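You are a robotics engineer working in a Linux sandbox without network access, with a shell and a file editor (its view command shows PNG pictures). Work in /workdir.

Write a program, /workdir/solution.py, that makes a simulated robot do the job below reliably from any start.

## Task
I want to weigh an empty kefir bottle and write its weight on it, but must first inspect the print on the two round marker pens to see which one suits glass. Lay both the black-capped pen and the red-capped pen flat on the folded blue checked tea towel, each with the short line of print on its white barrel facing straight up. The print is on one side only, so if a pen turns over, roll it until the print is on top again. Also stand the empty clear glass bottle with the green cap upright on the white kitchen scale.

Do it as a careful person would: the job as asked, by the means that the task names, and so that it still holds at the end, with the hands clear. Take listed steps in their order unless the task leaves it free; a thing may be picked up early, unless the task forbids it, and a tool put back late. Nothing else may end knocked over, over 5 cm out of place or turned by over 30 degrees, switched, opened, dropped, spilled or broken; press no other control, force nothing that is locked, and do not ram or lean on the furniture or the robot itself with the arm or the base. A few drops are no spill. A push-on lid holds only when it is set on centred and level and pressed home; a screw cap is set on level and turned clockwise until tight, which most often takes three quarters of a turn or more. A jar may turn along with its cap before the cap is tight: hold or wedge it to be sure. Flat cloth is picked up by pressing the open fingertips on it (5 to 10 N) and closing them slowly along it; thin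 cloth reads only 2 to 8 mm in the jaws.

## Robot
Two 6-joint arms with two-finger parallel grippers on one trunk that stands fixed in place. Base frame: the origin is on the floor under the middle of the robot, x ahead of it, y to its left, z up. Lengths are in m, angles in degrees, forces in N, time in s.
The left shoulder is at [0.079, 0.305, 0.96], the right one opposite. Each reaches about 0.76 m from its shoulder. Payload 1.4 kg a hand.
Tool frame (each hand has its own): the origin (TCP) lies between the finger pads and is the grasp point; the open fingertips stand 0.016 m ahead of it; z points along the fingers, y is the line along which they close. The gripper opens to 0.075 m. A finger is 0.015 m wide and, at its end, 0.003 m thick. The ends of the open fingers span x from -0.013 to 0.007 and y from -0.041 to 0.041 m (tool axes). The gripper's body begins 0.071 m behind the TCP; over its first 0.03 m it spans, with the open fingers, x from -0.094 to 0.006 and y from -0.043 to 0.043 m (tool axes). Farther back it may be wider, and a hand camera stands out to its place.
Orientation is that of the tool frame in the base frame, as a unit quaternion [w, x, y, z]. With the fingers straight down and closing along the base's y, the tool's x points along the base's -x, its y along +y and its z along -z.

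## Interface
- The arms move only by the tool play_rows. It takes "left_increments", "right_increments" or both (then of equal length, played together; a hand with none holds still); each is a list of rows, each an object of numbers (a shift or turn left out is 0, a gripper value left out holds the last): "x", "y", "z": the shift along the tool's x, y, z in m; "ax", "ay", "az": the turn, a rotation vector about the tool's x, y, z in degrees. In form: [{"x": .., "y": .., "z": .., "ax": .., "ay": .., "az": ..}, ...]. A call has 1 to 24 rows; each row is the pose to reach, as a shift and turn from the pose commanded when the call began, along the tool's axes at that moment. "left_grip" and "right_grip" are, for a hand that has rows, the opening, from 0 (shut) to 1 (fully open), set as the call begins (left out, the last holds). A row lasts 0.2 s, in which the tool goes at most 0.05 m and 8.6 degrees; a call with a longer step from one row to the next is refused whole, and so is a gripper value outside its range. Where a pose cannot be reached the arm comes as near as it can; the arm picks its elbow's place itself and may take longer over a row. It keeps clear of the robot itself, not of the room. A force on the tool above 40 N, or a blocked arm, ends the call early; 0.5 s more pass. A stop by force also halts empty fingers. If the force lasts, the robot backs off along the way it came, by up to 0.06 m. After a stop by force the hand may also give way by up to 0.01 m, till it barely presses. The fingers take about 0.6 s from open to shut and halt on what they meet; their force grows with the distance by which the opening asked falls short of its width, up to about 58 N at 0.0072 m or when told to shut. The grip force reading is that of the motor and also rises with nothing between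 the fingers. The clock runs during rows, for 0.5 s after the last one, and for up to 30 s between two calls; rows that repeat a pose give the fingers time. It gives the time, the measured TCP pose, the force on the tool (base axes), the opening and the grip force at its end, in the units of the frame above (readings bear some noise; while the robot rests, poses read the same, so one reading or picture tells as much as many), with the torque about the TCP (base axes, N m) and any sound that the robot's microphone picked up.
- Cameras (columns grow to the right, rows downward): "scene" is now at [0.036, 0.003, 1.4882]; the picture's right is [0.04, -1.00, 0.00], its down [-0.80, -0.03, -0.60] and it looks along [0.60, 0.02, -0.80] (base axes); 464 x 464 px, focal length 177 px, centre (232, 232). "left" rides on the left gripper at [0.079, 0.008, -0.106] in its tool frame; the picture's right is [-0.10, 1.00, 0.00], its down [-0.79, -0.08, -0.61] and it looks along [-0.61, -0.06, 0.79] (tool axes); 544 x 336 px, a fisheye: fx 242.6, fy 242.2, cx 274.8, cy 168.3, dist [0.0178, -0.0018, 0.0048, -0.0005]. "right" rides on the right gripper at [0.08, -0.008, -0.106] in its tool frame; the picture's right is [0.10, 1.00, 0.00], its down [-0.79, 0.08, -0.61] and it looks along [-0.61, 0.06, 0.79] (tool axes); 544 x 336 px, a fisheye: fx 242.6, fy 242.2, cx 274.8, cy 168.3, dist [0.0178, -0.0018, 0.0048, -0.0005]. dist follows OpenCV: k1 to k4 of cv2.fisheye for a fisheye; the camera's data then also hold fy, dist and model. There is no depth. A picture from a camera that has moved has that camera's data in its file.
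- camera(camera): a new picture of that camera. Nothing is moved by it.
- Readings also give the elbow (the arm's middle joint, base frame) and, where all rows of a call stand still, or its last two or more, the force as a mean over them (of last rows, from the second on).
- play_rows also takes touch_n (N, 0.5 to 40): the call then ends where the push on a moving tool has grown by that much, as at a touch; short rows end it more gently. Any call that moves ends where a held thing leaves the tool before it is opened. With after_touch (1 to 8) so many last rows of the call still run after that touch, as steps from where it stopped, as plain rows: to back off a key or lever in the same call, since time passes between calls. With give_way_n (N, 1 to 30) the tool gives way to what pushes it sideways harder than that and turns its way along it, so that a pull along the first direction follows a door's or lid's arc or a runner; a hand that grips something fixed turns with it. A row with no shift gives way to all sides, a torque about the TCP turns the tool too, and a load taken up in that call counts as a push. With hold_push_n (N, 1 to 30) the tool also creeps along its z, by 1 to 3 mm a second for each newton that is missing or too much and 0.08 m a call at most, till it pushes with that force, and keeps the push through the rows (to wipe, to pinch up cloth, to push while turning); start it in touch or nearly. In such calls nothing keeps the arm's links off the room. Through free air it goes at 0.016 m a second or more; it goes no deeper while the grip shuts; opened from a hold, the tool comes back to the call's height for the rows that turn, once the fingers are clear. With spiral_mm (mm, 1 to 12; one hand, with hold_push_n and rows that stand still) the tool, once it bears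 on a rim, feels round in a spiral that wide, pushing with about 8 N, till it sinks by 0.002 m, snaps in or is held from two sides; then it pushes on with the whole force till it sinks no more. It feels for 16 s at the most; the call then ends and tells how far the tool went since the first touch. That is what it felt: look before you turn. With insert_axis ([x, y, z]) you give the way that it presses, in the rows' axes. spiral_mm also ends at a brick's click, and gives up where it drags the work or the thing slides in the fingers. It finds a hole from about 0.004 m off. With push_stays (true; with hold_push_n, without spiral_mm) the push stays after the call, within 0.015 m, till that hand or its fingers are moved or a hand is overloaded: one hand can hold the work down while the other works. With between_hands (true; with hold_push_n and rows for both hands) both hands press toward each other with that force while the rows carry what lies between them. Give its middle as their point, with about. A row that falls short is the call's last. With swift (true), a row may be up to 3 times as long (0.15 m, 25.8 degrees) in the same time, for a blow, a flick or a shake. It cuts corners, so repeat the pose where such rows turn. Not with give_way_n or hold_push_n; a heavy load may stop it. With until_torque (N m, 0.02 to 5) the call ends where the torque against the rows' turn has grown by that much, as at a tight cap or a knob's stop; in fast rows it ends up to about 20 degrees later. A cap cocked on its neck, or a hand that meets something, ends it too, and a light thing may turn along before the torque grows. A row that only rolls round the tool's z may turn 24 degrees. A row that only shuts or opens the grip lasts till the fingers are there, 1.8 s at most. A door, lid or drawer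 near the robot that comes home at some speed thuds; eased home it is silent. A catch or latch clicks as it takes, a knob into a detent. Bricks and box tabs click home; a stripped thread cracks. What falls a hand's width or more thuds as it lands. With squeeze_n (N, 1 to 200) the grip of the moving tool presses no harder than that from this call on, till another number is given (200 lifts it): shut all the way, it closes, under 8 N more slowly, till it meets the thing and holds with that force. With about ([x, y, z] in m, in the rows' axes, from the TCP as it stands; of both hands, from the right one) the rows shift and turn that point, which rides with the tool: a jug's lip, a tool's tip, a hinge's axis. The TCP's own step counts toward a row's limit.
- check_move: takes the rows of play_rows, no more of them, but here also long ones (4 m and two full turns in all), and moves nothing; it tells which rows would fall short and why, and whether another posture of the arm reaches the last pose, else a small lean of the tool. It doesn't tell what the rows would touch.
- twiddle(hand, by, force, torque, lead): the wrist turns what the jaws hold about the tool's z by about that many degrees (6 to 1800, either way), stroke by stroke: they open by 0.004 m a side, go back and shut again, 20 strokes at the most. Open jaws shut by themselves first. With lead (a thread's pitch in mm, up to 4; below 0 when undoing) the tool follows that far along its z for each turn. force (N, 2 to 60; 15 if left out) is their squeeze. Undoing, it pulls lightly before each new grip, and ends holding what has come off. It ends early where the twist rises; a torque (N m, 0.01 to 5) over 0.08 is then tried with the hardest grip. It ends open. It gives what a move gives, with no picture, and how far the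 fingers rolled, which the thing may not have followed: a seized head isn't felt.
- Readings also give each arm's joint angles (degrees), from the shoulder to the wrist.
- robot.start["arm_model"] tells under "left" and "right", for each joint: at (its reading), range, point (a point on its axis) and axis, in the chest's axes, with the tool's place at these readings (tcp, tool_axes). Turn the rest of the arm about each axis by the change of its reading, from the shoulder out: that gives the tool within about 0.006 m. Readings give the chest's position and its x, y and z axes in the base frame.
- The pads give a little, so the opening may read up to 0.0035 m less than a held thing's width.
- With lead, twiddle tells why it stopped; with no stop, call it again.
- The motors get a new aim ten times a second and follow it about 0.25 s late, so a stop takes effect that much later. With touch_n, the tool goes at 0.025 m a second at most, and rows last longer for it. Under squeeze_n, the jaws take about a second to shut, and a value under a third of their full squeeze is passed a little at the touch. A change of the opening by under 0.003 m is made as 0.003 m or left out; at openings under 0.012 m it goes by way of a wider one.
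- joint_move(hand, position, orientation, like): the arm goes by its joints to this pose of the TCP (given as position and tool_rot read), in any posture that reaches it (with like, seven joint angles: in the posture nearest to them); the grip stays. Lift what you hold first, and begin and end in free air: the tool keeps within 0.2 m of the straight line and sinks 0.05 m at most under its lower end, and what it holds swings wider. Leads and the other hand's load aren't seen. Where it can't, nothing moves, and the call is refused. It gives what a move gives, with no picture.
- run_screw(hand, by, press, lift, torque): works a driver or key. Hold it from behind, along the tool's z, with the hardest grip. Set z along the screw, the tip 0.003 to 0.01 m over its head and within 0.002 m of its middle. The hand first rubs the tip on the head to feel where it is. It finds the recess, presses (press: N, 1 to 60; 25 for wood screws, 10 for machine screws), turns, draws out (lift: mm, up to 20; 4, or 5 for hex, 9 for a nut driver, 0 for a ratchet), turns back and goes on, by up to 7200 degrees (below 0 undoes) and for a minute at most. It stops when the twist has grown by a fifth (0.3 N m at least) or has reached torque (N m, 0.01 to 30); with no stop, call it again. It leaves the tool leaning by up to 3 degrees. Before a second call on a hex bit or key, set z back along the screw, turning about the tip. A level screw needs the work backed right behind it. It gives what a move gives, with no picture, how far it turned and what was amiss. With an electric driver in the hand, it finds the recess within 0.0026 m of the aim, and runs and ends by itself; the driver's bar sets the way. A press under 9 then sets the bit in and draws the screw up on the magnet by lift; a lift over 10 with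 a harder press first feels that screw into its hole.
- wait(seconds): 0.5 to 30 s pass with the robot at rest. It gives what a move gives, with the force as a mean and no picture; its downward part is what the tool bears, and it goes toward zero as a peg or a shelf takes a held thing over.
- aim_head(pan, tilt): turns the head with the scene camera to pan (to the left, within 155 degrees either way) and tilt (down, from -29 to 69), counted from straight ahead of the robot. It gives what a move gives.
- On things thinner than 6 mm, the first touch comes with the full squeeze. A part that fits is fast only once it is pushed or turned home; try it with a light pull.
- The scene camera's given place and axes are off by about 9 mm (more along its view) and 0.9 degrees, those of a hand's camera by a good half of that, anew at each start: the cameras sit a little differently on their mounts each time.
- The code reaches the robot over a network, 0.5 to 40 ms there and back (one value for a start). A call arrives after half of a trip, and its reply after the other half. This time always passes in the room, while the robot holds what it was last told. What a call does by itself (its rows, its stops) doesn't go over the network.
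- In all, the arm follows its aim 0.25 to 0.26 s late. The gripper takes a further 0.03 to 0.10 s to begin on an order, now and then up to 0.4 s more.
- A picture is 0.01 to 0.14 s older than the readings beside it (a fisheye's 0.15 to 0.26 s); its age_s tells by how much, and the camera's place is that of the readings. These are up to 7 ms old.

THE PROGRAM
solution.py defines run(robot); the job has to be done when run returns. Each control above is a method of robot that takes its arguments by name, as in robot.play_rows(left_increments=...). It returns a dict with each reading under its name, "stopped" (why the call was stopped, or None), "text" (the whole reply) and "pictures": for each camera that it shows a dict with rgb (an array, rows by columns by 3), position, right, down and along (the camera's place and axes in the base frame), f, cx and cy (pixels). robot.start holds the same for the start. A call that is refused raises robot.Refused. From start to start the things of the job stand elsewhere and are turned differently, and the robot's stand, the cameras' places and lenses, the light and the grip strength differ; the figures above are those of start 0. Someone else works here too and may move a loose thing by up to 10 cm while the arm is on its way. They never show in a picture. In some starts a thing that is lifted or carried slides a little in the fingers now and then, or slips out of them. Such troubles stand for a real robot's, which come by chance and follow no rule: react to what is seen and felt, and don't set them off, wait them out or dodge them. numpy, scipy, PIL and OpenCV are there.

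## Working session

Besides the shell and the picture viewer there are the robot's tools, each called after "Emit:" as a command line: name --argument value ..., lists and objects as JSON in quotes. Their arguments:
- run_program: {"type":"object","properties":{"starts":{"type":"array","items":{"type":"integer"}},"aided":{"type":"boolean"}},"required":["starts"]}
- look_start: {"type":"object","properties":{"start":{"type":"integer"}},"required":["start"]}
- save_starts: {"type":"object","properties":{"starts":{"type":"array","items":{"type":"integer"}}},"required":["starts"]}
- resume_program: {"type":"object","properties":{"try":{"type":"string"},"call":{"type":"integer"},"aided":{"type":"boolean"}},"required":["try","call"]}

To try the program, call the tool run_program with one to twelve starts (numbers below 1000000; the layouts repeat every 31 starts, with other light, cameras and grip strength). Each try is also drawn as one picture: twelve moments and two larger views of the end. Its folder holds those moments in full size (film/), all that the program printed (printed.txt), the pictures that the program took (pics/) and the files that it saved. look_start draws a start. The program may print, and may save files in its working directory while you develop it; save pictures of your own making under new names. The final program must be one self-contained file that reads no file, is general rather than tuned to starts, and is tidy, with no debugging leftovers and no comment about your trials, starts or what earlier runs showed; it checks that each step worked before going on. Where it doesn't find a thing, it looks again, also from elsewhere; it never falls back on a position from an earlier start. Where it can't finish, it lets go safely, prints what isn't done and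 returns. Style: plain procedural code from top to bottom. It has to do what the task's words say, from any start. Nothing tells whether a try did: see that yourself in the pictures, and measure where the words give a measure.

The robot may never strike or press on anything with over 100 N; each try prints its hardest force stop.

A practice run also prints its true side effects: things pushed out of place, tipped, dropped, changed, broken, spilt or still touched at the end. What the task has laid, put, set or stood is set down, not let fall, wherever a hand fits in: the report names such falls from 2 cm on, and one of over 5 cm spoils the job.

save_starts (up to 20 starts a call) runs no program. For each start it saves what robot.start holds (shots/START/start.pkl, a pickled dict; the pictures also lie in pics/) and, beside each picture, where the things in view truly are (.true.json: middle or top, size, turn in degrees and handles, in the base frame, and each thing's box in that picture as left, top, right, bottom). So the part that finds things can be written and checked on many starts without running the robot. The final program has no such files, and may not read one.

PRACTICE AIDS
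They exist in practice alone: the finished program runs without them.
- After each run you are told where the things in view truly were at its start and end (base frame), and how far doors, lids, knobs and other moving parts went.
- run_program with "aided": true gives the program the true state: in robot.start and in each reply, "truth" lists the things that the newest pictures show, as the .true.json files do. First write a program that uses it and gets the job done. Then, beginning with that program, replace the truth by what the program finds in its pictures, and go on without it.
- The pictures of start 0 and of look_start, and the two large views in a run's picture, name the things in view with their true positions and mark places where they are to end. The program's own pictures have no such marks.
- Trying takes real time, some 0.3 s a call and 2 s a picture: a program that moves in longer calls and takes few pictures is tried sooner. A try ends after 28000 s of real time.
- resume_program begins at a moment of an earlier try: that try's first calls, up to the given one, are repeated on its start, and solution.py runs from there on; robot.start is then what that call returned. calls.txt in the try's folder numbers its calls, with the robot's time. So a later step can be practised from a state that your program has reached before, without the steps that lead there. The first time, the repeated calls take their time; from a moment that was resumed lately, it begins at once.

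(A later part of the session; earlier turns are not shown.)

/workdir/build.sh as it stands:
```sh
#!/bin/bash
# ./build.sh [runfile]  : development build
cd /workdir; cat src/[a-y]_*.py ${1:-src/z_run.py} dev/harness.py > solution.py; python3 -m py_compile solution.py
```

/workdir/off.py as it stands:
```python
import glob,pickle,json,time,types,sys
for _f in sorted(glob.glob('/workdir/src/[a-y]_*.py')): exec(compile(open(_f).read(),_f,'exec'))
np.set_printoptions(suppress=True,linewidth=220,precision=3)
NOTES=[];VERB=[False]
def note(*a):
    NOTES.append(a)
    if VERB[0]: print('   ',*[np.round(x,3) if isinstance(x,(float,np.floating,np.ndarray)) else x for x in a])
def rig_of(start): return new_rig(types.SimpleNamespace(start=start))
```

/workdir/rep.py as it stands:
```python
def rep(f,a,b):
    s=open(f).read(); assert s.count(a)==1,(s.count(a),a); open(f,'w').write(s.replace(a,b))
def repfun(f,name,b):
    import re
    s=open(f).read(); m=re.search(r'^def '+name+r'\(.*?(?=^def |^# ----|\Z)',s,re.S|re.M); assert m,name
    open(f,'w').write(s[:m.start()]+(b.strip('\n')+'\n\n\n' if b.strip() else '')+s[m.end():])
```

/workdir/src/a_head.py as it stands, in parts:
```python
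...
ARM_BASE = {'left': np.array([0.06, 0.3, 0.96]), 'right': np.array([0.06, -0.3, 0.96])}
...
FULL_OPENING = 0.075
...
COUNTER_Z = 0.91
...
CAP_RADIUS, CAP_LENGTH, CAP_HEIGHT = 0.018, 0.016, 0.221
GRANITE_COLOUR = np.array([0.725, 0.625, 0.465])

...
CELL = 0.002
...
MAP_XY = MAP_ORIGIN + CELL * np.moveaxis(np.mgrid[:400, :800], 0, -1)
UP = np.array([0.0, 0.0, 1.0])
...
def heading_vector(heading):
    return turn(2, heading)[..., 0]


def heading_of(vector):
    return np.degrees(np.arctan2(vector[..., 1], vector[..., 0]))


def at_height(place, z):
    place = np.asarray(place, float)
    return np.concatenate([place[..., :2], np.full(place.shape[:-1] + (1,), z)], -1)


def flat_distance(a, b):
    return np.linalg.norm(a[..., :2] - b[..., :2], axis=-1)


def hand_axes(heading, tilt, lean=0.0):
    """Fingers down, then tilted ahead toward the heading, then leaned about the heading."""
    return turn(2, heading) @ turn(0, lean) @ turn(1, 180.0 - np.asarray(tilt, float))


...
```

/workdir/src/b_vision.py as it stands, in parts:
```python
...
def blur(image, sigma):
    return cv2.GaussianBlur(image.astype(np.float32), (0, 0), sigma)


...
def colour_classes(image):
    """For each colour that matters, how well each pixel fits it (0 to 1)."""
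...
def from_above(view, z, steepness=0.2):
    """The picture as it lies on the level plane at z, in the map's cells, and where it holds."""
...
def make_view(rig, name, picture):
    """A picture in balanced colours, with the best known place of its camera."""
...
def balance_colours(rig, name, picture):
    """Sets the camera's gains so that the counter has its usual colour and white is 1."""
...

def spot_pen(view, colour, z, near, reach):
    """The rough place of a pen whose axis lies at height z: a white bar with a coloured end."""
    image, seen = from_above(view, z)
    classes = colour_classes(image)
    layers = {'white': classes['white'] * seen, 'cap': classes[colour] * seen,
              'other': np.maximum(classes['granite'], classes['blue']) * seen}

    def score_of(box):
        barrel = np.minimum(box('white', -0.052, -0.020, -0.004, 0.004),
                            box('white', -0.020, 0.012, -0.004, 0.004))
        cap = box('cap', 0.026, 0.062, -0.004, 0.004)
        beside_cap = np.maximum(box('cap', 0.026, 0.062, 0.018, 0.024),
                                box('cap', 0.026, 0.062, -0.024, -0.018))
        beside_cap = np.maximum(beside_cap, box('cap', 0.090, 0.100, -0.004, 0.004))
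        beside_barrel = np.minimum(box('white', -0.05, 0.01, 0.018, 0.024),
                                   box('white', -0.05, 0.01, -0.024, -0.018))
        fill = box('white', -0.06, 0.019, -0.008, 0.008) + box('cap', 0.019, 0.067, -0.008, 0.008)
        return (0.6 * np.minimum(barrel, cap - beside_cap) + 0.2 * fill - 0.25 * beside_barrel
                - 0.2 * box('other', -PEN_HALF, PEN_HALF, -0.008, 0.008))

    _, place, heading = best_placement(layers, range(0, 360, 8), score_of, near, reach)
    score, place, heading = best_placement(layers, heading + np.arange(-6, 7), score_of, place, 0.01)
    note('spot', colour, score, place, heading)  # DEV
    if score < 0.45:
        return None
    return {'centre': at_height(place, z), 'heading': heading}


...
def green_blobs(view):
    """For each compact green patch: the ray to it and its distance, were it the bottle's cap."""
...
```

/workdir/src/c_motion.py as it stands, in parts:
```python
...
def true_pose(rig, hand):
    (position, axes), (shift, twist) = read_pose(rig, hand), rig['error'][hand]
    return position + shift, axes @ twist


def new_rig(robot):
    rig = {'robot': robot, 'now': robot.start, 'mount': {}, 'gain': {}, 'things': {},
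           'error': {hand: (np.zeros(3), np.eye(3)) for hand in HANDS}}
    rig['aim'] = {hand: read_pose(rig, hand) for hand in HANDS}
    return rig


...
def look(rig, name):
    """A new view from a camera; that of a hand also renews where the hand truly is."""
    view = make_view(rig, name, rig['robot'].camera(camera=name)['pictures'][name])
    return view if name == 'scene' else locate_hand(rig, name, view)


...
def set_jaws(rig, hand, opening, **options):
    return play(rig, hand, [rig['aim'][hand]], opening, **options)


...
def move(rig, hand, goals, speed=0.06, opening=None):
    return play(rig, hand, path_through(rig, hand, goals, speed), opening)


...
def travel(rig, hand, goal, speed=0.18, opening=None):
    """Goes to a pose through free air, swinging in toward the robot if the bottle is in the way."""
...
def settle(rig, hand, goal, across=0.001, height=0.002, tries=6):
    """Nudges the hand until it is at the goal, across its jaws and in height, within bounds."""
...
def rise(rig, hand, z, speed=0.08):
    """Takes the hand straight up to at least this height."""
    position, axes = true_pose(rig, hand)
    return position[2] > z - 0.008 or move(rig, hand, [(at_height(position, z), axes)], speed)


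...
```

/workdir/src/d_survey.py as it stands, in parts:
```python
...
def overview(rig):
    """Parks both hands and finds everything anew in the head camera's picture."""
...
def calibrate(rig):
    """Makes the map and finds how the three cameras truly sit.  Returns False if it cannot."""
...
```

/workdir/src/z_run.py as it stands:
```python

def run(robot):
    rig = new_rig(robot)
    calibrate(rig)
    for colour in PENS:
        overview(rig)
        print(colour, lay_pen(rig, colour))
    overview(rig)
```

View /workdir/v/a1.png

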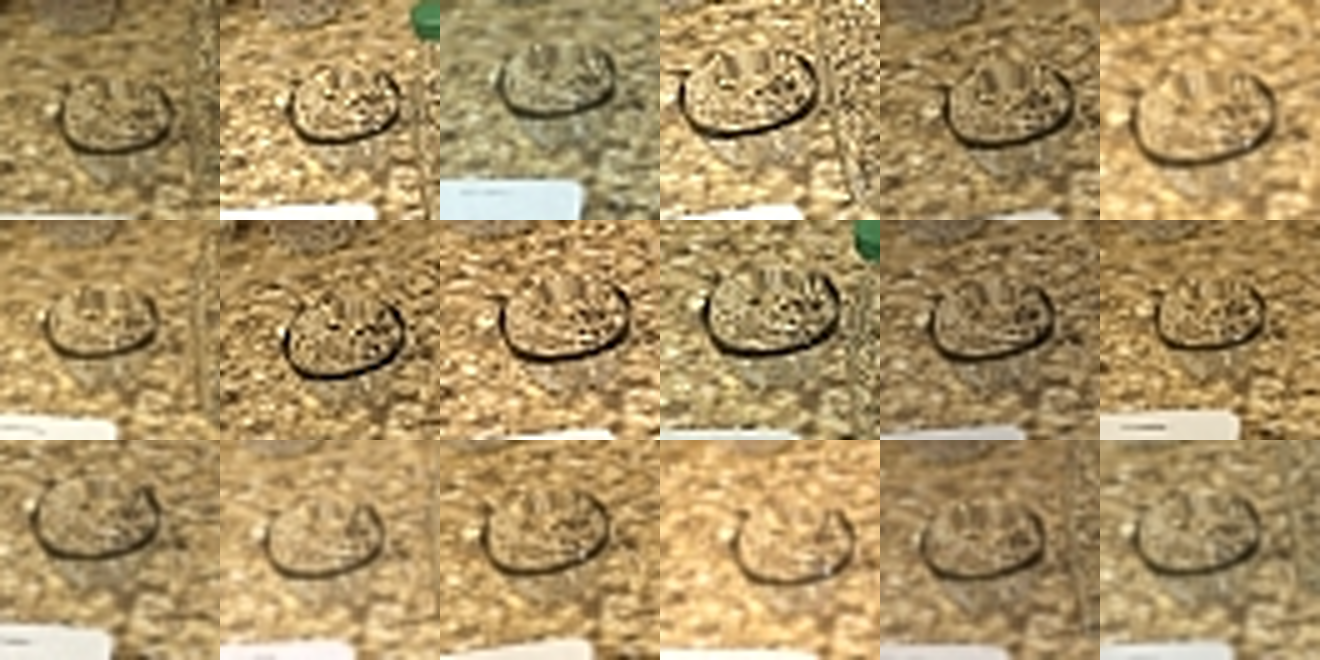

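```bash
cd /workdir && cat > e.py <<'EOF'
from rep import *
rep('src/a_head.py',"GRANITE_COLOUR =","BOWL_RADIUS, BOWL_HEIGHT = 0.056, 0.059\nGRANITE_COLOUR =")
rep('src/b_vision.py','def spot_pen(','''def find_bowl(view):
    """The middle of the clear glass bowl, from the dark arc of its rim; None if none shows."""
    image, seen = from_above(view, COUNTER_Z + BOWL_HEIGHT - 0.005, 0.4)
    grey = np.log(image[..., :2].mean(-1) + 0.08)
    dark = np.clip(blur(grey, 3.0) - grey, -0.2, 0.2) * seen
    offsets = CELL * np.moveaxis(np.mgrid[-32:33, -32:33], 0, -1)
    arc = (np.abs(np.linalg.norm(offsets, axis=-1) - BOWL_RADIUS + 0.003) < 0.002) & (offsets[..., 0] < 0.02)
    score = cv2.filter2D(dark, -1, arc / arc.sum())
    score *= blur(colour_classes(blur(image, 2.0))['granite'] * seen, 20.0) > 0.85
    cell = np.unravel_index(score.argmax(), score.shape)
    note('bowl', score[cell], MAP_XY[cell], (score * (flat_distance(MAP_XY, MAP_XY[cell]) > 0.04)).max())  # DEV
    return at_height(MAP_XY[cell], COUNTER_Z) if score[cell] > 0.08 else None


def spot_pen(''')
EOF
python3 e.py; cat > t12.py <<'EOF'
from off import *
for s in range(0,40):
    d=pickle.load(open(f'shots/{s}/start.pkl','rb'));rig=rig_of(d);t=json.load(open(f'shots/{s}/pics/000_scene.true.json'))['things'];t={x['name']:x for x in t}
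    balance_colours(rig,'scene',d['pictures']['scene']);v=make_view(rig,'scene',d['pictures']['scene'])
    find_bowl(v);n=NOTES[-1];print(s,'%.3f %.3f'%(n[1],n[3]),np.round((n[2]-np.array(t['kitchen scale']['centre'])[:2]-[.21,-.05])*1e3),end=' | ' if s%3<2 else '\n')
EOF
python3 t12.py
cat > dev/probe_bottle.py <<'EOF'


def run(robot):
    rig = new_rig(robot)
    calibrate(rig)
    overview(rig)
    hand='left';foot=rig['things']['bottle']['foot']
    h=heading_of(foot-ARM_BASE[hand]);ax=hand_axes(h,95.);d=heading_vector(h)
    rise(rig,hand,1.05)
    travel(rig,hand,(at_height(ARM_BASE[hand]+0.45*d,foot[2]+0.2),ax),opening=FULL_OPENING)
    for back in (0.12,0.07,0.035):
        move(rig,hand,[(foot+0.2*UP-back*d,ax)]);set_jaws(rig,hand,FULL_OPENING)
        v=look(rig,hand);p,a=true_pose(rig,hand)
        B=[v['place']+b['ray']*b['distance'] for b in green_blobs(v)]
        c=min(B,key=lambda c:flat_distance(c,foot));note('capseen',c,foot,p)
    foot=c-CAP_HEIGHT*UP
    for z in (0.218,0.205,0.197,0.19,0.18,0.17):
        g=(foot+z*UP-0.006*d,ax);move(rig,hand,[g]);settle(rig,hand,g,0.001,0.0015,5)
        set_jaws(rig,hand,0.0,squeeze_n=15);set_jaws(rig,hand,0.0)
        note('grip',z,rig['now'][hand+'_opening'],true_pose(rig,hand)[0]-foot);look(rig,hand)
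        set_jaws(rig,hand,0.06)
EOF
./build.sh dev/probe_bottle.py; grep -h '"name"' shots/*/pics/000_scene.true.json | sort | uniq -c | sort -rn | head -30; python3 - <<'EOF'
import json,glob
seen={}
for f in glob.glob('/workdir/shots/*/pics/*.true.json'):
    for x in json.load(open(f))['things']:
        if 'bottle' in x['name'] or 'cap' in x['name']: seen[x['name']]=x
for x in seen.values(): print(x)
EOF
```

```text
0 0.169 0.062 [-20.  -8.] | 1 0.179 0.073 [ -8. -14.] | 2 0.162 0.102 [28. -4.]
3 0.136 0.082 [12. 18.] | 4 0.176 0.078 [ -6. -14.] | 5 0.173 0.060 [-22.   4.]
6 0.157 0.065 [ 0. 12.] | 7 0.176 0.076 [-20. -14.] | 8 0.177 0.073 [  0. -12.]
9 0.169 0.094 [12. -0.] | 10 0.180 0.086 [-2. -0.] | 11 0.169 0.068 [10.  6.]
12 0.143 0.078 [30. 22.] | 13 0.161 0.063 [4. 8.] | 14 0.172 0.073 [16.  6.]
15 0.155 0.060 [ -2. -18.] | 16 0.155 0.062 [-2.  8.] | 17 0.157 0.057 [12. 14.]
18 0.161 0.062 [ 2. -4.] | 19 0.139 0.063 [26. 10.] | 20 0.171 0.061 [-4. 10.]
21 0.185 0.061 [10. -0.] | 22 0.187 0.074 [ -2. -26.] | 23 0.168 0.062 [-10.   4.]
24 0.150 0.070 [24. 18.] | 25 0.174 0.067 [-8.  4.] | 26 0.170 0.069 [-24.   8.]
27 0.164 0.061 [-0.  2.] | 28 0.176 0.074 [ 6. 12.] | 29 0.167 0.075 [16.  2.]
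30 0.159 0.089 [16.  0.] | 31 0.163 0.073 [-4.  4.] | 32 0.176 0.089 [-2. -4.]
33 0.171 0.074 [-18.  12.] | 34 0.173 0.068 [-8. -2.] | 35 0.175 0.081 [-16.  14.]
36 0.184 0.069 [10. -2.] | 37 0.175 0.067 [-22. -10.] | 38 0.161 0.063 [-10.  18.]
39 0.180 0.075 [-14.  -4.] |       1 {"time_s": 0.0, "things": [{"name": "marker pen", "centre": [0.606, -0.311, 0.919], "size": [0.135, 0.02, 0.018], "yaw": -13.0, "tilt": 0, "foot_top_z": [0.91, 0.928], "box": [287, 238, 294, 264]}, {"name": "folded tea towel", "centre": [0.571, -0.095, 0.918], "size": [0.158, 0.164, 0.017], "yaw": -158.0, "tilt": 0, "foot_top_z": [0.909, 0.927], "box": [214, 243, 268, 284]}, {"name": "marker pen", "centre": [0.456, 0.095, 0.919], "size": [0.135, 0.02, 0.018], "yaw": 167.0, "tilt": 0, "foot_top_z": [0.91, 0.928], "box": [180, 273, 197, 309]}, {"name": "glass bottle", "centre": [0.725, 0.004, 1.023], "size": [0.066, 0.066, 0.226], "yaw": -98.0, "tilt": 0, "foot_top_z": [0.91, 1.136], "box": [204, 197, 221, 242]}, {"name": "kitchen scale pan", "top": [0.588, 0.22, 0.928], "size": [0.146, 0.14], "yaw": -90.0}, {"name": "kitchen scale tare button", "centre": [0.484, 0.165, 0.929], "handles": [[0.484, 0.165, 0.931]], "moves": "slides", "axis": [0.0, 0.0, -1.0], "now": -0.0, "shut_open": [0.0, 0.002]}, {"name": "kitchen scale", "centre": [0.57, 0.22, 0.919], "size": [0.17, 0.22, 0.018], "yaw": -90.0, "tilt": 0, "foot_top_z": [0.91, 0.928], "box": [126, 244, 182, 293]}, {"name": "top left unit drawer", "centre": [0.627, 0.45, 0.786], "handles": [[0.382, 0.45, 0.804]], "moves": "slides", "axis": [-1.0, 0.0, 0.0], "now": 0.0, "shut_open": [0.0, 0.475], "box": [18, 315, 180, 343]}, {"name": "right middle cupboard door", "centre": [0.429, -0.449, 0.515], "handles": [[0.382, -0.286, 0.755]], "moves": "turns",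 "axis": [0.0, 0.0, 1.0], "pivot": [0.42, -0.648, 0.514], "now": 0.0, "shut_open": [0.0, 108.0], "box": [267, 297, 381, 366]}, {"name": "second left unit drawer", "centre": [0.627, 0.45, 0.641], "handles": [[0.382, 0.45, 0.659]], "moves": "slides", "axis": [-1.0, 0.0, 0.0], "now": 0.0, "shut_open": [0.0, 0.475], "box": [16, 325, 186, 358]}]}
      1 {"time_s": 0.0, "things": [{"name": "marker pen", "centre": [0.596, -0.272, 0.919], "size": [0.135, 0.02, 0.018], "yaw": -134.0, "tilt": 0, "foot_top_z": [0.91, 0.928], "box": [288, 193, 316, 212]}, {"name": "folded tea towel", "centre": [0.483, -0.074, 0.918], "size": [0.158, 0.164, 0.017], "yaw": 53.0, "tilt": 0, "foot_top_z": [0.909, 0.927], "box": [230, 200, 282, 243]}, {"name": "marker pen", "centre": [0.403, 0.091, 0.919], "size": [0.135, 0.02, 0.018], "yaw": 0.0, "tilt": 0, "foot_top_z": [0.91, 0.928], "box": [209, 218, 219, 250]}, {"name": "glass bottle", "centre": [0.654, -0.011, 1.023], "size": [0.066, 0.066, 0.226], "yaw": 103.0, "tilt": 0, "foot_top_z": [0.91, 1.136], "box": [236, 150, 253, 196]}, {"name": "kitchen scale pan", "top": [0.538, 0.22, 0.928], "size": [0.146, 0.14], "yaw": -90.0}, {"name": "kitchen scale tare button", "centre": [0.434, 0.165, 0.929], "handles": [[0.434, 0.165, 0.931]], "moves": "slides", "axis": [0.0, 0.0, -1.0], "now": -0.0, "shut_open": [0.0, 0.002]}, {"name": "kitchen scale", "centre": [0.52, 0.22, 0.919], "size": [0.17, 0.22, 0.018], "yaw": -90.0, "tilt": 0, "foot_top_z": [0.91, 0.928], "box": [161, 189, 210, 230]}, {"name": "top left unit drawer", "centre": [0.577, 0.45, 0.786], "handles": [[0.332, 0.45, 0.804]], "moves": "slides", "axis": [-1.0, 0.0, 0.0], "now": 0.0, "shut_open": [0.0, 0.475], "box": [69, 243, 203, 261]}, {"name": "dial", "centre": [0.66, 0.54, 0.958], "moves":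 "turns", "axis": [0.0, 0.0, -1.0], "pivot": [0.66, 0.54, 0.949], "now": 0.0, "shut_open": [0.0, 355.0]}, {"name": "kitchen timer", "centre": [0.66, 0.54, 0.927], "size": [0.062, 0.062, 0.034], "yaw": -80.0, "tilt": 0, "foot_top_z": [0.91, 0.944]}]}
      1 {"time_s": 0.0, "things": [{"name": "marker pen", "centre": [0.573, -0.304, 0.919], "size": [0.135, 0.02, 0.018], "yaw": 140.0, "tilt": 0, "foot_top_z": [0.91, 0.928], "box": [296, 237, 314, 260]}, {"name": "folded tea towel", "centre": [0.45, -0.116, 0.918], "size": [0.158, 0.164, 0.017], "yaw": 61.0, "tilt": 0, "foot_top_z": [0.909, 0.927], "box": [231, 252, 289, 303]}, {"name": "marker pen", "centre": [0.435, 0.088, 0.919], "size": [0.135, 0.02, 0.018], "yaw": -167.0, "tilt": 0, "foot_top_z": [0.91, 0.928], "box": [197, 262, 208, 298]}, {"name": "glass bottle", "centre": [0.615, 0.059, 1.023], "size": [0.066, 0.066, 0.226], "yaw": 27.0, "tilt": 0, "foot_top_z": [0.91, 1.136], "box": [202, 200, 221, 248]}, {"name": "kitchen scale pan", "top": [0.538, 0.22, 0.928], "size": [0.146, 0.14], "yaw": -90.0}, {"name": "kitchen scale tare button", "centre": [0.434, 0.165, 0.929], "handles": [[0.434, 0.165, 0.931]], "moves": "slides", "axis": [0.0, 0.0, -1.0], "now": -0.0, "shut_open": [0.0, 0.002]}, {"name": "kitchen scale", "centre": [0.52, 0.22, 0.919], "size": [0.17, 0.22, 0.018], "yaw": -90.0, "tilt": 0, "foot_top_z": [0.91, 0.928], "box": [136, 237, 194, 286]}, {"name": "top left unit drawer", "centre": [0.577, 0.45, 0.786], "handles": [[0.332, 0.45, 0.804]], "moves": "slides", "axis": [-1.0, 0.0, 0.0], "now": 0.0, "shut_open": [0.0, 0.475], "box": [22, 312, 188, 329]}, {"name": "second left unit drawer", "centre": [0.577, 0.45, 0.641], "handles": [[0.332, 0.45, 0.659]], "moves": "slides", "axis": [-1.0, 0.0, 0.0], "now":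 0.0, "shut_open": [0.0, 0.475], "box": [28, 321, 193, 344]}, {"name": "right middle cupboard door", "centre": [0.379, -0.449, 0.515], "handles": [[0.332, -0.286, 0.755]], "moves": "turns", "axis": [0.0, 0.0, 1.0], "pivot": [0.37, -0.648, 0.514], "now": 0.0, "shut_open": [0.0, 108.0], "box": [273, 308, 409, 364]}, {"name": "kitchen timer", "centre": [0.66, 0.54, 0.927], "size": [0.062, 0.062, 0.034], "yaw": -80.0, "tilt": 0, "foot_top_z": [0.91, 0.944], "box": [87, 228, 106, 241]}, {"name": "dial", "centre": [0.66, 0.54, 0.958], "moves": "turns", "axis": [0.0, 0.0, -1.0], "pivot": [0.66, 0.54, 0.949], "now": 0.0, "shut_open": [0.0, 355.0], "box": [84, 221, 103, 235]}, {"name": "muslin jar cover", "centre": [0.73, -0.44, 0.91], "corners": [[0.825, -0.502, 0.91], [0.792, -0.345, 0.91], [0.635, -0.378, 0.91], [0.668, -0.535, 0.91]], "top_z": 0.91, "own_corners": [[0.635, -0.378, 0.91], [0.668, -0.535, 0.91], [0.825, -0.502, 0.91], [0.792, -0.345, 0.91]], "lies_open": 1.0, "box": [301, 210, 351, 238]}]}
      1 {"time_s": 0.0, "things": [{"name": "marker pen", "centre": [0.573, -0.304, 0.919], "size": [0.135, 0.02, 0.018], "yaw": 140.0, "tilt": 0, "foot_top_z": [0.91, 0.928], "box": [286, 230, 301, 250]}, {"name": "folded tea towel", "centre": [0.45, -0.116, 0.918], "size": [0.158, 0.164, 0.017], "yaw": 61.0, "tilt": 0, "foot_top_z": [0.909, 0.927], "box": [231, 245, 280, 290]}, {"name": "marker pen", "centre": [0.435, 0.088, 0.919], "size": [0.135, 0.02, 0.018], "yaw": -167.0, "tilt": 0, "foot_top_z": [0.91, 0.928], "box": [200, 256, 210, 287]}, {"name": "glass bottle", "centre": [0.615, 0.059, 1.023], "size": [0.066, 0.066, 0.226], "yaw": 27.0, "tilt": 0, "foot_top_z": [0.91, 1.136], "box": [202, 201, 220, 243]}, {"name": "kitchen scale pan", "top": [0.538, 0.22, 0.928], "size":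 [0.146, 0.14], "yaw": -90.0}, {"name": "kitchen scale tare button", "centre": [0.434, 0.165, 0.929], "handles": [[0.434, 0.165, 0.931]], "moves": "slides", "axis": [0.0, 0.0, -1.0], "now": -0.0, "shut_open": [0.0, 0.002]}, {"name": "kitchen scale", "centre": [0.52, 0.22, 0.919], "size": [0.17, 0.22, 0.018], "yaw": -90.0, "tilt": 0, "foot_top_z": [0.91, 0.928], "box": [147, 235, 196, 279]}, {"name": "top left unit drawer", "centre": [0.577, 0.45, 0.786], "handles": [[0.332, 0.45, 0.804]], "moves": "slides", "axis": [-1.0, 0.0, 0.0], "now": 0.0, "shut_open": [0.0, 0.475], "box": [42, 300, 195, 319]}, {"name": "second left unit drawer", "centre": [0.577, 0.45, 0.641], "handles": [[0.332, 0.45, 0.659]], "moves": "slides", "axis": [-1.0, 0.0, 0.0], "now": 0.0, "shut_open": [0.0, 0.475], "box": [54, 308, 199, 331]}, {"name": "right middle cupboard door", "centre": [0.379, -0.449, 0.515], "handles": [[0.332, -0.286, 0.755]], "moves": "turns", "axis": [0.0, 0.0, 1.0], "pivot": [0.37, -0.648, 0.514], "now": 0.0, "shut_open": [0.0, 108.0], "box": [269, 288, 384, 340]}, {"name": "kitchen timer", "centre": [0.66, 0.54, 0.927], "size": [0.062, 0.062, 0.034], "yaw": -80.0, "tilt": 0, "foot_top_z": [0.91, 0.944], "box": [101, 228, 119, 241]}, {"name": "dial", "centre": [0.66, 0.54, 0.958], "moves": "turns", "axis": [0.0, 0.0, -1.0], "pivot": [0.66, 0.54, 0.949], "now": 0.0, "shut_open": [0.0, 355.0], "box": [99, 224, 116, 236]}, {"name": "muslin jar cover", "centre": [0.73, -0.44, 0.91], "corners": [[0.825, -0.502, 0.91], [0.792, -0.345, 0.91], [0.635, -0.378, 0.91], [0.668, -0.535, 0.91]], "top_z": 0.91, "own_corners": [[0.635, -0.378, 0.91], [0.668, -0.535, 0.91], [0.825, -0.502, 0.91], [0.792, -0.345, 0.91]], "lies_open": 1.0, "box": [289, 206, 333, 230]}]}
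      1 {"time_s": 0.0, "things": [{"name": "marker pen", "centre": [0.555, -0.246, 0.919], "size": [0.135, 0.02, 0.018], "yaw": -111.0, "tilt": 0, "foot_top_z": [0.91, 0.928], "box": [285, 259, 324, 274]}, {"name": "folded tea towel", "centre": [0.49, -0.04, 0.918], "size": [0.158, 0.164, 0.017], "yaw": 160.0, "tilt": 0, "foot_top_z": [0.909, 0.927], "box": [219, 257, 276, 306]}, {"name": "marker pen", "centre": [0.522, 0.114, 0.919], "size": [0.135, 0.02, 0.018], "yaw": -7.0, "tilt": 0, "foot_top_z": [0.91, 0.928], "box": [198, 255, 213, 287]}, {"name": "glass bottle", "centre": [0.749, -0.001, 1.023], "size": [0.066, 0.066, 0.226], "yaw": -176.0, "tilt": 0, "foot_top_z": [0.91, 1.136], "box": [231, 191, 248, 237]}, {"name": "kitchen scale pan", "top": [0.588, 0.27, 0.928], "size": [0.146, 0.14], "yaw": -90.0}, {"name": "kitchen scale tare button", "centre": [0.484, 0.215, 0.929], "handles": [[0.484, 0.215, 0.931]], "moves": "slides", "axis": [0.0, 0.0, -1.0], "now": -0.0, "shut_open": [0.0, 0.002]}, {"name": "kitchen scale", "centre": [0.57, 0.27, 0.919], "size": [0.17, 0.22, 0.018], "yaw": -90.0, "tilt": 0, "foot_top_z": [0.91, 0.928], "box": [137, 237, 194, 282]}, {"name": "top left unit drawer", "centre": [0.627, 0.5, 0.786], "handles": [[0.382, 0.5, 0.804]], "moves": "slides", "axis": [-1.0, 0.0, 0.0], "now": 0.0, "shut_open": [0.0, 0.475], "box": [57, 304, 184, 320]}, {"name": "right middle cupboard door", "centre": [0.429, -0.399, 0.515], "handles": [[0.382, -0.236, 0.755]], "moves": "turns", "axis": [0.0, 0.0, 1.0], "pivot": [0.42, -0.598, 0.514], "now": 0.0, "shut_open": [0.0, 108.0], "box": [269, 313, 408, 377]}]}
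      1 {"time_s": 0.0, "things": [{"name": "marker pen", "centre": [0.553, -0.259, 0.919], "size": [0.135, 0.02, 0.018], "yaw": 141.0, "tilt": 0, "foot_top_z": [0.91, 0.928], "box": [294, 220, 314, 240]}, {"name": "folded tea towel", "centre": [0.479, -0.057, 0.918], "size": [0.158, 0.164, 0.017], "yaw": -120.0, "tilt": 0, "foot_top_z": [0.909, 0.927], "box": [230, 221, 282, 264]}, {"name": "marker pen", "centre": [0.483, 0.129, 0.919], "size": [0.135, 0.02, 0.018], "yaw": -180.0, "tilt": 0, "foot_top_z": [0.91, 0.928], "box": [206, 223, 216, 250]}, {"name": "glass bottle", "centre": [0.706, 0.049, 1.023], "size": [0.066, 0.066, 0.226], "yaw": 18.0, "tilt": 0, "foot_top_z": [0.91, 1.136], "box": [228, 164, 243, 207]}, {"name": "kitchen scale pan", "top": [0.588, 0.27, 0.928], "size": [0.146, 0.14], "yaw": -90.0}, {"name": "kitchen scale", "centre": [0.57, 0.27, 0.919], "size": [0.17, 0.22, 0.018], "yaw": -90.0, "tilt": 0, "foot_top_z": [0.91, 0.928], "box": [158, 200, 206, 238]}, {"name": "top left unit drawer", "centre": [0.627, 0.5, 0.786], "handles": [[0.382, 0.5, 0.804]], "moves": "slides", "axis": [-1.0, 0.0, 0.0], "now": 0.0, "shut_open": [0.0, 0.475], "box": [90, 251, 198, 269]}, {"name": "right middle cupboard door", "centre": [0.429, -0.399, 0.515], "handles": [[0.382, -0.236, 0.755]], "moves": "turns", "axis": [0.0, 0.0, 1.0], "pivot": [0.42, -0.598, 0.514], "now": 0.0, "shut_open": [0.0, 108.0], "box": [265, 266, 386, 319]}, {"name": "second left unit drawer", "centre": [0.627, 0.5, 0.641], "handles": [[0.382, 0.5, 0.659]], "moves": "slides", "axis": [-1.0, 0.0, 0.0], "now": 0.0, "shut_open": [0.0, 0.475], "box": [90, 261, 202, 282]}]}
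      1 {"time_s": 0.0, "things": [{"name": "marker pen", "centre": [0.553, -0.259, 0.919], "size": [0.135, 0.02, 0.018], "yaw": 141.0, "tilt": 0, "foot_top_z": [0.91, 0.928], "box": [284, 218, 303, 240]}, {"name": "folded tea towel", "centre": [0.479, -0.057, 0.918], "size": [0.158, 0.164, 0.017], "yaw": -120.0, "tilt": 0, "foot_top_z": [0.909, 0.927], "box": [218, 223, 271, 267]}, {"name": "marker pen", "centre": [0.483, 0.129, 0.919], "size": [0.135, 0.02, 0.018], "yaw": -180.0, "tilt": 0, "foot_top_z": [0.91, 0.928], "box": [193, 227, 201, 258]}, {"name": "glass bottle", "centre": [0.706, 0.049, 1.023], "size": [0.066, 0.066, 0.226], "yaw": 18.0, "tilt": 0, "foot_top_z": [0.91, 1.136], "box": [211, 164, 227, 209]}, {"name": "kitchen scale pan", "top": [0.588, 0.27, 0.928], "size": [0.146, 0.14], "yaw": -90.0}, {"name": "kitchen scale", "centre": [0.57, 0.27, 0.919], "size": [0.17, 0.22, 0.018], "yaw": -90.0, "tilt": 0, "foot_top_z": [0.91, 0.928], "box": [138, 206, 189, 246]}, {"name": "top left unit drawer", "centre": [0.627, 0.5, 0.786], "handles": [[0.382, 0.5, 0.804]], "moves": "slides", "axis": [-1.0, 0.0, 0.0], "now": 0.0, "shut_open": [0.0, 0.475], "box": [57, 268, 185, 282]}, {"name": "right middle cupboard door", "centre": [0.429, -0.399, 0.515], "handles": [[0.382, -0.236, 0.755]], "moves": "turns", "axis": [0.0, 0.0, 1.0], "pivot": [0.42, -0.598, 0.514], "now": 0.0, "shut_open": [0.0, 108.0], "box": [260, 267, 378, 318]}, {"name": "second left unit drawer", "centre": [0.627, 0.5, 0.641], "handles": [[0.382, 0.5, 0.659]], "moves": "slides", "axis": [-1.0, 0.0, 0.0], "now": 0.0, "shut_open": [0.0, 0.475], "box": [57, 279, 190, 296]}]}
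      1 {"time_s": 0.0, "things": [{"name": "marker pen", "centre": [0.552, -0.337, 0.919], "size": [0.135, 0.02, 0.018], "yaw": -117.0, "tilt": 0, "foot_top_z": [0.91, 0.928], "box": [300, 225, 325, 237]}, {"name": "folded tea towel", "centre": [0.575, -0.141, 0.918], "size": [0.158, 0.164, 0.017], "yaw": -152.0, "tilt": 0, "foot_top_z": [0.909, 0.927], "box": [241, 211, 295, 251]}, {"name": "marker pen", "centre": [0.564, 0.128, 0.919], "size": [0.135, 0.02, 0.018], "yaw": 9.0, "tilt": 0, "foot_top_z": [0.91, 0.928], "box": [195, 217, 202, 245]}, {"name": "glass bottle", "centre": [0.727, 0.102, 1.023], "size": [0.066, 0.066, 0.226], "yaw": 61.0, "tilt": 0, "foot_top_z": [0.91, 1.136], "box": [198, 161, 216, 209]}, {"name": "kitchen scale pan", "top": [0.588, 0.27, 0.928], "size": [0.146, 0.14], "yaw": -90.0}, {"name": "kitchen scale tare button", "centre": [0.484, 0.215, 0.929], "handles": [[0.484, 0.215, 0.931]], "moves": "slides", "axis": [0.0, 0.0, -1.0], "now": -0.0, "shut_open": [0.0, 0.002]}, {"name": "kitchen scale", "centre": [0.57, 0.27, 0.919], "size": [0.17, 0.22, 0.018], "yaw": -90.0, "tilt": 0, "foot_top_z": [0.91, 0.928], "box": [132, 208, 188, 250]}, {"name": "top left unit drawer", "centre": [0.627, 0.5, 0.786], "handles": [[0.382, 0.5, 0.804]], "moves": "slides", "axis": [-1.0, 0.0, 0.0], "now": 0.0, "shut_open": [0.0, 0.475], "box": [40, 273, 182, 288]}, {"name": "right middle cupboard door", "centre": [0.429, -0.399, 0.515], "handles": [[0.382, -0.236, 0.755]], "moves": "turns", "axis": [0.0, 0.0, 1.0], "pivot": [0.42, -0.598, 0.514], "now": 0.0, "shut_open": [0.0, 108.0], "box": [262, 275, 388, 328]}]}
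< truncated lines 22-36 >
..."size": [0.062, 0.062, 0.034], "yaw": -80.0, "tilt": 0, "foot_top_z": [0.91, 0.944], "box": [60, 197, 83, 214]}, {"name": "dial", "centre": [0.66, 0.49, 0.958], "moves": "turns", "axis": [0.0, 0.0, -1.0], "pivot": [0.66, 0.49, 0.949], "now": 0.0, "shut_open": [0.0, 355.0], "box": [55, 190, 79, 207]}, {"name": "right middle cupboard door", "centre": [0.379, -0.499, 0.515], "handles": [[0.332, -0.336, 0.755]], "moves": "turns", "axis": [0.0, 0.0, 1.0], "pivot": [0.37, -0.698, 0.514], "now": 0.0, "shut_open": [0.0, 108.0], "box": [282, 277, 434, 346]}]}
      1 {"time_s": 0.0, "things": [{"name": "marker pen", "centre": [0.503, -0.386, 0.919], "size": [0.135, 0.02, 0.018], "yaw": 24.0, "tilt": 0, "foot_top_z": [0.91, 0.928], "box": [306, 201, 338, 229]}, {"name": "folded tea towel", "centre": [0.433, -0.106, 0.918], "size": [0.158, 0.164, 0.017], "yaw": -119.0, "tilt": 0, "foot_top_z": [0.909, 0.927], "box": [215, 217, 275, 269]}, {"name": "marker pen", "centre": [0.511, 0.049, 0.919], "size": [0.135, 0.02, 0.018], "yaw": 168.0, "tilt": 0, "foot_top_z": [0.91, 0.928], "box": [190, 211, 202, 245]}, {"name": "glass bottle", "centre": [0.659, -0.095, 1.023], "size": [0.066, 0.066, 0.226], "yaw": -124.0, "tilt": 0, "foot_top_z": [0.91, 1.136], "box": [223, 145, 242, 200]}, {"name": "kitchen scale pan", "top": [0.538, 0.17, 0.928], "size": [0.146, 0.14], "yaw": -90.0}, {"name": "kitchen scale tare button", "centre": [0.434, 0.115, 0.929], "handles": [[0.434, 0.115, 0.931]], "moves": "slides", "axis": [0.0, 0.0, -1.0], "now": -0.0, "shut_open": [0.0, 0.002]}, {"name": "kitchen scale", "centre": [0.52, 0.17, 0.919], "size": [0.17, 0.22, 0.018], "yaw": -90.0, "tilt": 0, "foot_top_z": [0.91, 0.928], "box": [129, 202, 186, 259]}, {"name": "top left unit drawer",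 "centre": [0.577, 0.4, 0.786], "handles": [[0.332, 0.4, 0.804]], "moves": "slides", "axis": [-1.0, 0.0, 0.0], "now": 0.0, "shut_open": [0.0, 0.475], "box": [0, 280, 191, 316]}, {"name": "dial", "centre": [0.66, 0.49, 0.958], "moves": "turns", "axis": [0.0, 0.0, -1.0], "pivot": [0.66, 0.49, 0.949], "now": 0.0, "shut_open": [0.0, 355.0], "box": [58, 194, 77, 211]}, {"name": "kitchen timer", "centre": [0.66, 0.49, 0.927], "size": [0.062, 0.062, 0.034], "yaw": -80.0, "tilt": 0, "foot_top_z": [0.91, 0.944], "box": [60, 201, 82, 216]}]}
      1 {"time_s": 0.0, "things": [{"name": "marker pen", "centre": [0.503, -0.386, 0.919], "size": [0.135, 0.02, 0.018], "yaw": 24.0, "tilt": 0, "foot_top_z": [0.91, 0.928], "box": [297, 221, 329, 248]}, {"name": "folded tea towel", "centre": [0.433, -0.106, 0.918], "size": [0.158, 0.164, 0.017], "yaw": -119.0, "tilt": 0, "foot_top_z": [0.909, 0.927], "box": [207, 237, 267, 289]}, {"name": "marker pen", "centre": [0.511, 0.049, 0.919], "size": [0.135, 0.02, 0.018], "yaw": 168.0, "tilt": 0, "foot_top_z": [0.91, 0.928], "box": [182, 230, 195, 265]}, {"name": "glass bottle", "centre": [0.659, -0.095, 1.023], "size": [0.066, 0.066, 0.226], "yaw": -124.0, "tilt": 0, "foot_top_z": [0.91, 1.136], "box": [215, 167, 234, 219]}, {"name": "kitchen scale pan", "top": [0.538, 0.17, 0.928], "size": [0.146, 0.14], "yaw": -90.0}, {"name": "kitchen scale tare button", "centre": [0.434, 0.115, 0.929], "handles": [[0.434, 0.115, 0.931]], "moves": "slides", "axis": [0.0, 0.0, -1.0], "now": -0.0, "shut_open": [0.0, 0.002]}, {"name": "top left unit drawer", "centre": [0.577, 0.4, 0.786], "handles": [[0.332, 0.4, 0.804]], "moves": "slides", "axis": [-1.0, 0.0, 0.0], "now": 0.0, "shut_open": [0.0, 0.475], "box": [0, 302, 182, 340]}, {"name": "kitchen scale", "centre":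 [0.52, 0.17, 0.919], "size": [0.17, 0.22, 0.018], "yaw": -90.0, "tilt": 0, "foot_top_z": [0.91, 0.928], "box": [119, 222, 178, 280]}, {"name": "second left unit drawer", "centre": [0.577, 0.4, 0.641], "handles": [[0.332, 0.4, 0.659]], "moves": "slides", "axis": [-1.0, 0.0, 0.0], "now": 0.0, "shut_open": [0.0, 0.475], "box": [0, 311, 188, 352]}, {"name": "kitchen timer", "centre": [0.66, 0.49, 0.927], "size": [0.062, 0.062, 0.034], "yaw": -80.0, "tilt": 0, "foot_top_z": [0.91, 0.944], "box": [51, 221, 74, 237]}, {"name": "dial", "centre": [0.66, 0.49, 0.958], "moves": "turns", "axis": [0.0, 0.0, -1.0], "pivot": [0.66, 0.49, 0.949], "now": 0.0, "shut_open": [0.0, 355.0], "box": [46, 214, 69, 231]}, {"name": "right middle cupboard door", "centre": [0.379, -0.499, 0.515], "handles": [[0.332, -0.336, 0.755]], "moves": "turns", "axis": [0.0, 0.0, 1.0], "pivot": [0.37, -0.698, 0.514], "now": 0.0, "shut_open": [0.0, 108.0], "box": [270, 270, 398, 342]}]}
      1 {"time_s": 0.0, "things": [{"name": "marker pen", "centre": [0.5, -0.396, 0.919], "size": [0.135, 0.02, 0.018], "yaw": 115.0, "tilt": 0, "foot_top_z": [0.91, 0.928], "box": [298, 255, 325, 272]}, {"name": "folded tea towel", "centre": [0.488, -0.186, 0.918], "size": [0.158, 0.164, 0.017], "yaw": -119.0, "tilt": 0, "foot_top_z": [0.909, 0.927], "box": [233, 251, 283, 296]}, {"name": "marker pen", "centre": [0.422, 0.078, 0.919], "size": [0.135, 0.02, 0.018], "yaw": -25.0, "tilt": 0, "foot_top_z": [0.91, 0.928], "box": [175, 276, 198, 314]}, {"name": "glass bottle", "centre": [0.716, 0.033, 1.023], "size": [0.066, 0.066, 0.226], "yaw": 137.0, "tilt": 0, "foot_top_z": [0.91, 1.136], "box": [190, 196, 208, 241]}, {"name": "kitchen scale pan", "top": [0.538, 0.22, 0.928], "size": [0.146, 0.14], "yaw": -90.0}, {"name": "kitchen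 scale tare button", "centre": [0.434, 0.165, 0.929], "handles": [[0.434, 0.165, 0.931]], "moves": "slides", "axis": [0.0, 0.0, -1.0], "now": -0.0, "shut_open": [0.0, 0.002]}, {"name": "kitchen scale", "centre": [0.52, 0.22, 0.919], "size": [0.17, 0.22, 0.018], "yaw": -90.0, "tilt": 0, "foot_top_z": [0.91, 0.928], "box": [117, 250, 175, 303]}, {"name": "top left unit drawer", "centre": [0.577, 0.45, 0.786], "handles": [[0.332, 0.45, 0.804]], "moves": "slides", "axis": [-1.0, 0.0, 0.0], "now": 0.0, "shut_open": [0.0, 0.475], "box": [0, 325, 174, 357]}, {"name": "dial", "centre": [0.66, 0.54, 0.958], "moves": "turns", "axis": [0.0, 0.0, -1.0], "pivot": [0.66, 0.54, 0.949], "now": 0.0, "shut_open": [0.0, 355.0]}, {"name": "kitchen timer", "centre": [0.66, 0.54, 0.927], "size": [0.062, 0.062, 0.034], "yaw": -80.0, "tilt": 0, "foot_top_z": [0.91, 0.944], "box": [69, 247, 84, 260]}]}
      1 {"time_s": 0.0, "things": [{"name": "marker pen", "centre": [0.491, -0.383, 0.919], "size": [0.135, 0.02, 0.018], "yaw": 115.0, "tilt": 0, "foot_top_z": [0.91, 0.928], "box": [300, 268, 329, 288]}, {"name": "folded tea towel", "centre": [0.519, -0.152, 0.918], "size": [0.158, 0.164, 0.017], "yaw": 65.0, "tilt": 0, "foot_top_z": [0.909, 0.927], "box": [223, 260, 274, 304]}, {"name": "marker pen", "centre": [0.496, -0.001, 0.919], "size": [0.135, 0.02, 0.018], "yaw": -165.0, "tilt": 0, "foot_top_z": [0.91, 0.928], "box": [200, 274, 217, 307]}, {"name": "glass bottle", "centre": [0.722, -0.073, 1.023], "size": [0.066, 0.066, 0.226], "yaw": -114.0, "tilt": 0, "foot_top_z": [0.91, 1.136], "box": [212, 204, 229, 250]}, {"name": "kitchen scale pan", "top": [0.538, 0.17, 0.928], "size": [0.146, 0.14], "yaw": -90.0}, {"name": "kitchen scale tare button", "centre": [0.434, 0.115, 0.929], "handles":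 [[0.434, 0.115, 0.931]], "moves": "slides", "axis": [0.0, 0.0, -1.0], "now": -0.0, "shut_open": [0.0, 0.002]}, {"name": "kitchen scale", "centre": [0.52, 0.17, 0.919], "size": [0.17, 0.22, 0.018], "yaw": -90.0, "tilt": 0, "foot_top_z": [0.91, 0.928], "box": [123, 263, 183, 323]}, {"name": "top left unit drawer", "centre": [0.577, 0.4, 0.786], "handles": [[0.332, 0.4, 0.804]], "moves": "slides", "axis": [-1.0, 0.0, 0.0], "now": 0.0, "shut_open": [0.0, 0.475], "box": [0, 347, 184, 387]}, {"name": "dial", "centre": [0.66, 0.49, 0.958], "moves": "turns", "axis": [0.0, 0.0, -1.0], "pivot": [0.66, 0.49, 0.949], "now": 0.0, "shut_open": [0.0, 355.0], "box": [66, 257, 80, 272]}, {"name": "kitchen timer", "centre": [0.66, 0.49, 0.927], "size": [0.062, 0.062, 0.034], "yaw": -80.0, "tilt": 0, "foot_top_z": [0.91, 0.944], "box": [63, 262, 84, 278]}]}
      1 {"time_s": 0.0, "things": [{"name": "marker pen", "centre": [0.491, -0.297, 0.919], "size": [0.135, 0.02, 0.018], "yaw": 27.0, "tilt": 0, "foot_top_z": [0.91, 0.928], "box": [310, 256, 341, 287]}, {"name": "folded tea towel", "centre": [0.423, -0.089, 0.918], "size": [0.158, 0.164, 0.017], "yaw": -39.0, "tilt": 0, "foot_top_z": [0.909, 0.927], "box": [238, 260, 301, 318]}, {"name": "marker pen", "centre": [0.55, 0.075, 0.919], "size": [0.135, 0.02, 0.018], "yaw": 12.0, "tilt": 0, "foot_top_z": [0.91, 0.928], "box": [220, 242, 229, 271]}, {"name": "glass bottle", "centre": [0.679, -0.016, 1.023], "size": [0.066, 0.066, 0.226], "yaw": 95.0, "tilt": 0, "foot_top_z": [0.91, 1.136], "box": [240, 195, 256, 239]}, {"name": "kitchen scale pan", "top": [0.538, 0.22, 0.928], "size": [0.146, 0.14], "yaw": -90.0}, {"name": "kitchen scale tare button", "centre": [0.434, 0.165, 0.929], "handles": [[0.434, 0.165, 0.931]], "moves": "slides", "axis":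 [0.0, 0.0, -1.0], "now": -0.0, "shut_open": [0.0, 0.002]}, {"name": "kitchen scale", "centre": [0.52, 0.22, 0.919], "size": [0.17, 0.22, 0.018], "yaw": -90.0, "tilt": 0, "foot_top_z": [0.91, 0.928], "box": [157, 239, 211, 286]}, {"name": "top left unit drawer", "centre": [0.577, 0.45, 0.786], "handles": [[0.332, 0.45, 0.804]], "moves": "slides", "axis": [-1.0, 0.0, 0.0], "now": 0.0, "shut_open": [0.0, 0.475], "box": [47, 306, 204, 323]}, {"name": "dial", "centre": [0.66, 0.54, 0.958], "moves": "turns", "axis": [0.0, 0.0, -1.0], "pivot": [0.66, 0.54, 0.949], "now": 0.0, "shut_open": [0.0, 355.0]}, {"name": "kitchen timer", "centre": [0.66, 0.54, 0.927], "size": [0.062, 0.062, 0.034], "yaw": -80.0, "tilt": 0, "foot_top_z": [0.91, 0.944]}]}
      1 {"time_s": 0.0, "things": [{"name": "marker pen", "centre": [0.489, -0.383, 0.919], "size": [0.135, 0.02, 0.018], "yaw": 134.0, "tilt": 0, "foot_top_z": [0.91, 0.928], "box": [292, 243, 309, 267]}, {"name": "folded tea towel", "centre": [0.476, -0.167, 0.918], "size": [0.158, 0.164, 0.017], "yaw": -64.0, "tilt": 0, "foot_top_z": [0.909, 0.927], "box": [221, 245, 279, 292]}, {"name": "marker pen", "centre": [0.528, 0.016, 0.919], "size": [0.135, 0.02, 0.018], "yaw": 162.0, "tilt": 0, "foot_top_z": [0.91, 0.928], "box": [193, 248, 206, 278]}, {"name": "glass bottle", "centre": [0.662, -0.038, 1.023], "size": [0.066, 0.066, 0.226], "yaw": -20.0, "tilt": 0, "foot_top_z": [0.91, 1.136], "box": [200, 198, 218, 243]}, {"name": "kitchen scale pan", "top": [0.538, 0.17, 0.928], "size": [0.146, 0.14], "yaw": -90.0}, {"name": "kitchen scale tare button", "centre": [0.434, 0.115, 0.929], "handles": [[0.434, 0.115, 0.931]], "moves": "slides", "axis": [0.0, 0.0, -1.0], "now": -0.0, "shut_open": [0.0, 0.002]}, {"name": "kitchen scale", "centre":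 [0.52, 0.17, 0.919], "size": [0.17, 0.22, 0.018], "yaw": -90.0, "tilt": 0, "foot_top_z": [0.91, 0.928], "box": [129, 245, 182, 299]}, {"name": "top left unit drawer", "centre": [0.577, 0.4, 0.786], "handles": [[0.332, 0.4, 0.804]], "moves": "slides", "axis": [-1.0, 0.0, 0.0], "now": 0.0, "shut_open": [0.0, 0.475], "box": [0, 318, 186, 360]}, {"name": "dial", "centre": [0.66, 0.49, 0.958], "moves": "turns", "axis": [0.0, 0.0, -1.0], "pivot": [0.66, 0.49, 0.949], "now": 0.0, "shut_open": [0.0, 355.0], "box": [67, 240, 86, 255]}, {"name": "kitchen timer", "centre": [0.66, 0.49, 0.927], "size": [0.062, 0.062, 0.034], "yaw": -80.0, "tilt": 0, "foot_top_z": [0.91, 0.944], "box": [68, 245, 90, 261]}]}
      1 {"time_s": 0.0, "things": [{"name": "marker pen", "centre": [0.489, -0.303, 0.919], "size": [0.135, 0.02, 0.018], "yaw": -106.0, "tilt": 0, "foot_top_z": [0.91, 0.928], "box": [271, 266, 306, 274]}, {"name": "folded tea towel", "centre": [0.571, -0.099, 0.918], "size": [0.158, 0.164, 0.017], "yaw": -23.0, "tilt": 0, "foot_top_z": [0.909, 0.927], "box": [214, 245, 257, 279]}, {"name": "marker pen", "centre": [0.511, 0.091, 0.919], "size": [0.135, 0.02, 0.018], "yaw": -10.0, "tilt": 0, "foot_top_z": [0.91, 0.928], "box": [185, 262, 197, 292]}, {"name": "glass bottle", "centre": [0.725, 0.002, 1.023], "size": [0.066, 0.066, 0.226], "yaw": -83.0, "tilt": 0, "foot_top_z": [0.91, 1.136], "box": [203, 204, 219, 244]}, {"name": "kitchen scale pan", "top": [0.538, 0.22, 0.928], "size": [0.146, 0.14], "yaw": -90.0}, {"name": "kitchen scale tare button", "centre": [0.434, 0.165, 0.929], "handles": [[0.434, 0.165, 0.931]], "moves": "slides", "axis": [0.0, 0.0, -1.0], "now": -0.0, "shut_open": [0.0, 0.002]}, {"name": "kitchen scale", "centre": [0.52, 0.22, 0.919], "size": [0.17, 0.22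, 0.018], "yaw": -90.0, "tilt": 0, "foot_top_z": [0.91, 0.928], "box": [129, 255, 183, 305]}, {"name": "top left unit drawer", "centre": [0.577, 0.45, 0.786], "handles": [[0.332, 0.45, 0.804]], "moves": "slides", "axis": [-1.0, 0.0, 0.0], "now": 0.0, "shut_open": [0.0, 0.475], "box": [2, 326, 182, 357]}, {"name": "dial", "centre": [0.66, 0.54, 0.958], "moves": "turns", "axis": [0.0, 0.0, -1.0], "pivot": [0.66, 0.54, 0.949], "now": 0.0, "shut_open": [0.0, 355.0]}, {"name": "kitchen timer", "centre": [0.66, 0.54, 0.927], "size": [0.062, 0.062, 0.034], "yaw": -80.0, "tilt": 0, "foot_top_z": [0.91, 0.944]}]}
{'name': 'glass bottle', 'centre': [0.7, 0.02, 1.023], 'size': [0.066, 0.066, 0.226], 'yaw': -90.0, 'tilt': 0, 'foot_top_z': [0.91, 1.136], 'box': [75, 317, 195, 444]}
{'name': 'green bottle cap', 'centre': [0.636, 0.086, 1.131], 'size': [0.036, 0.036, 0.016], 'yaw': -161.0, 'tilt': 0, 'foot_top_z': [1.123, 1.139], 'box': [144, 372, 174, 389]}
```

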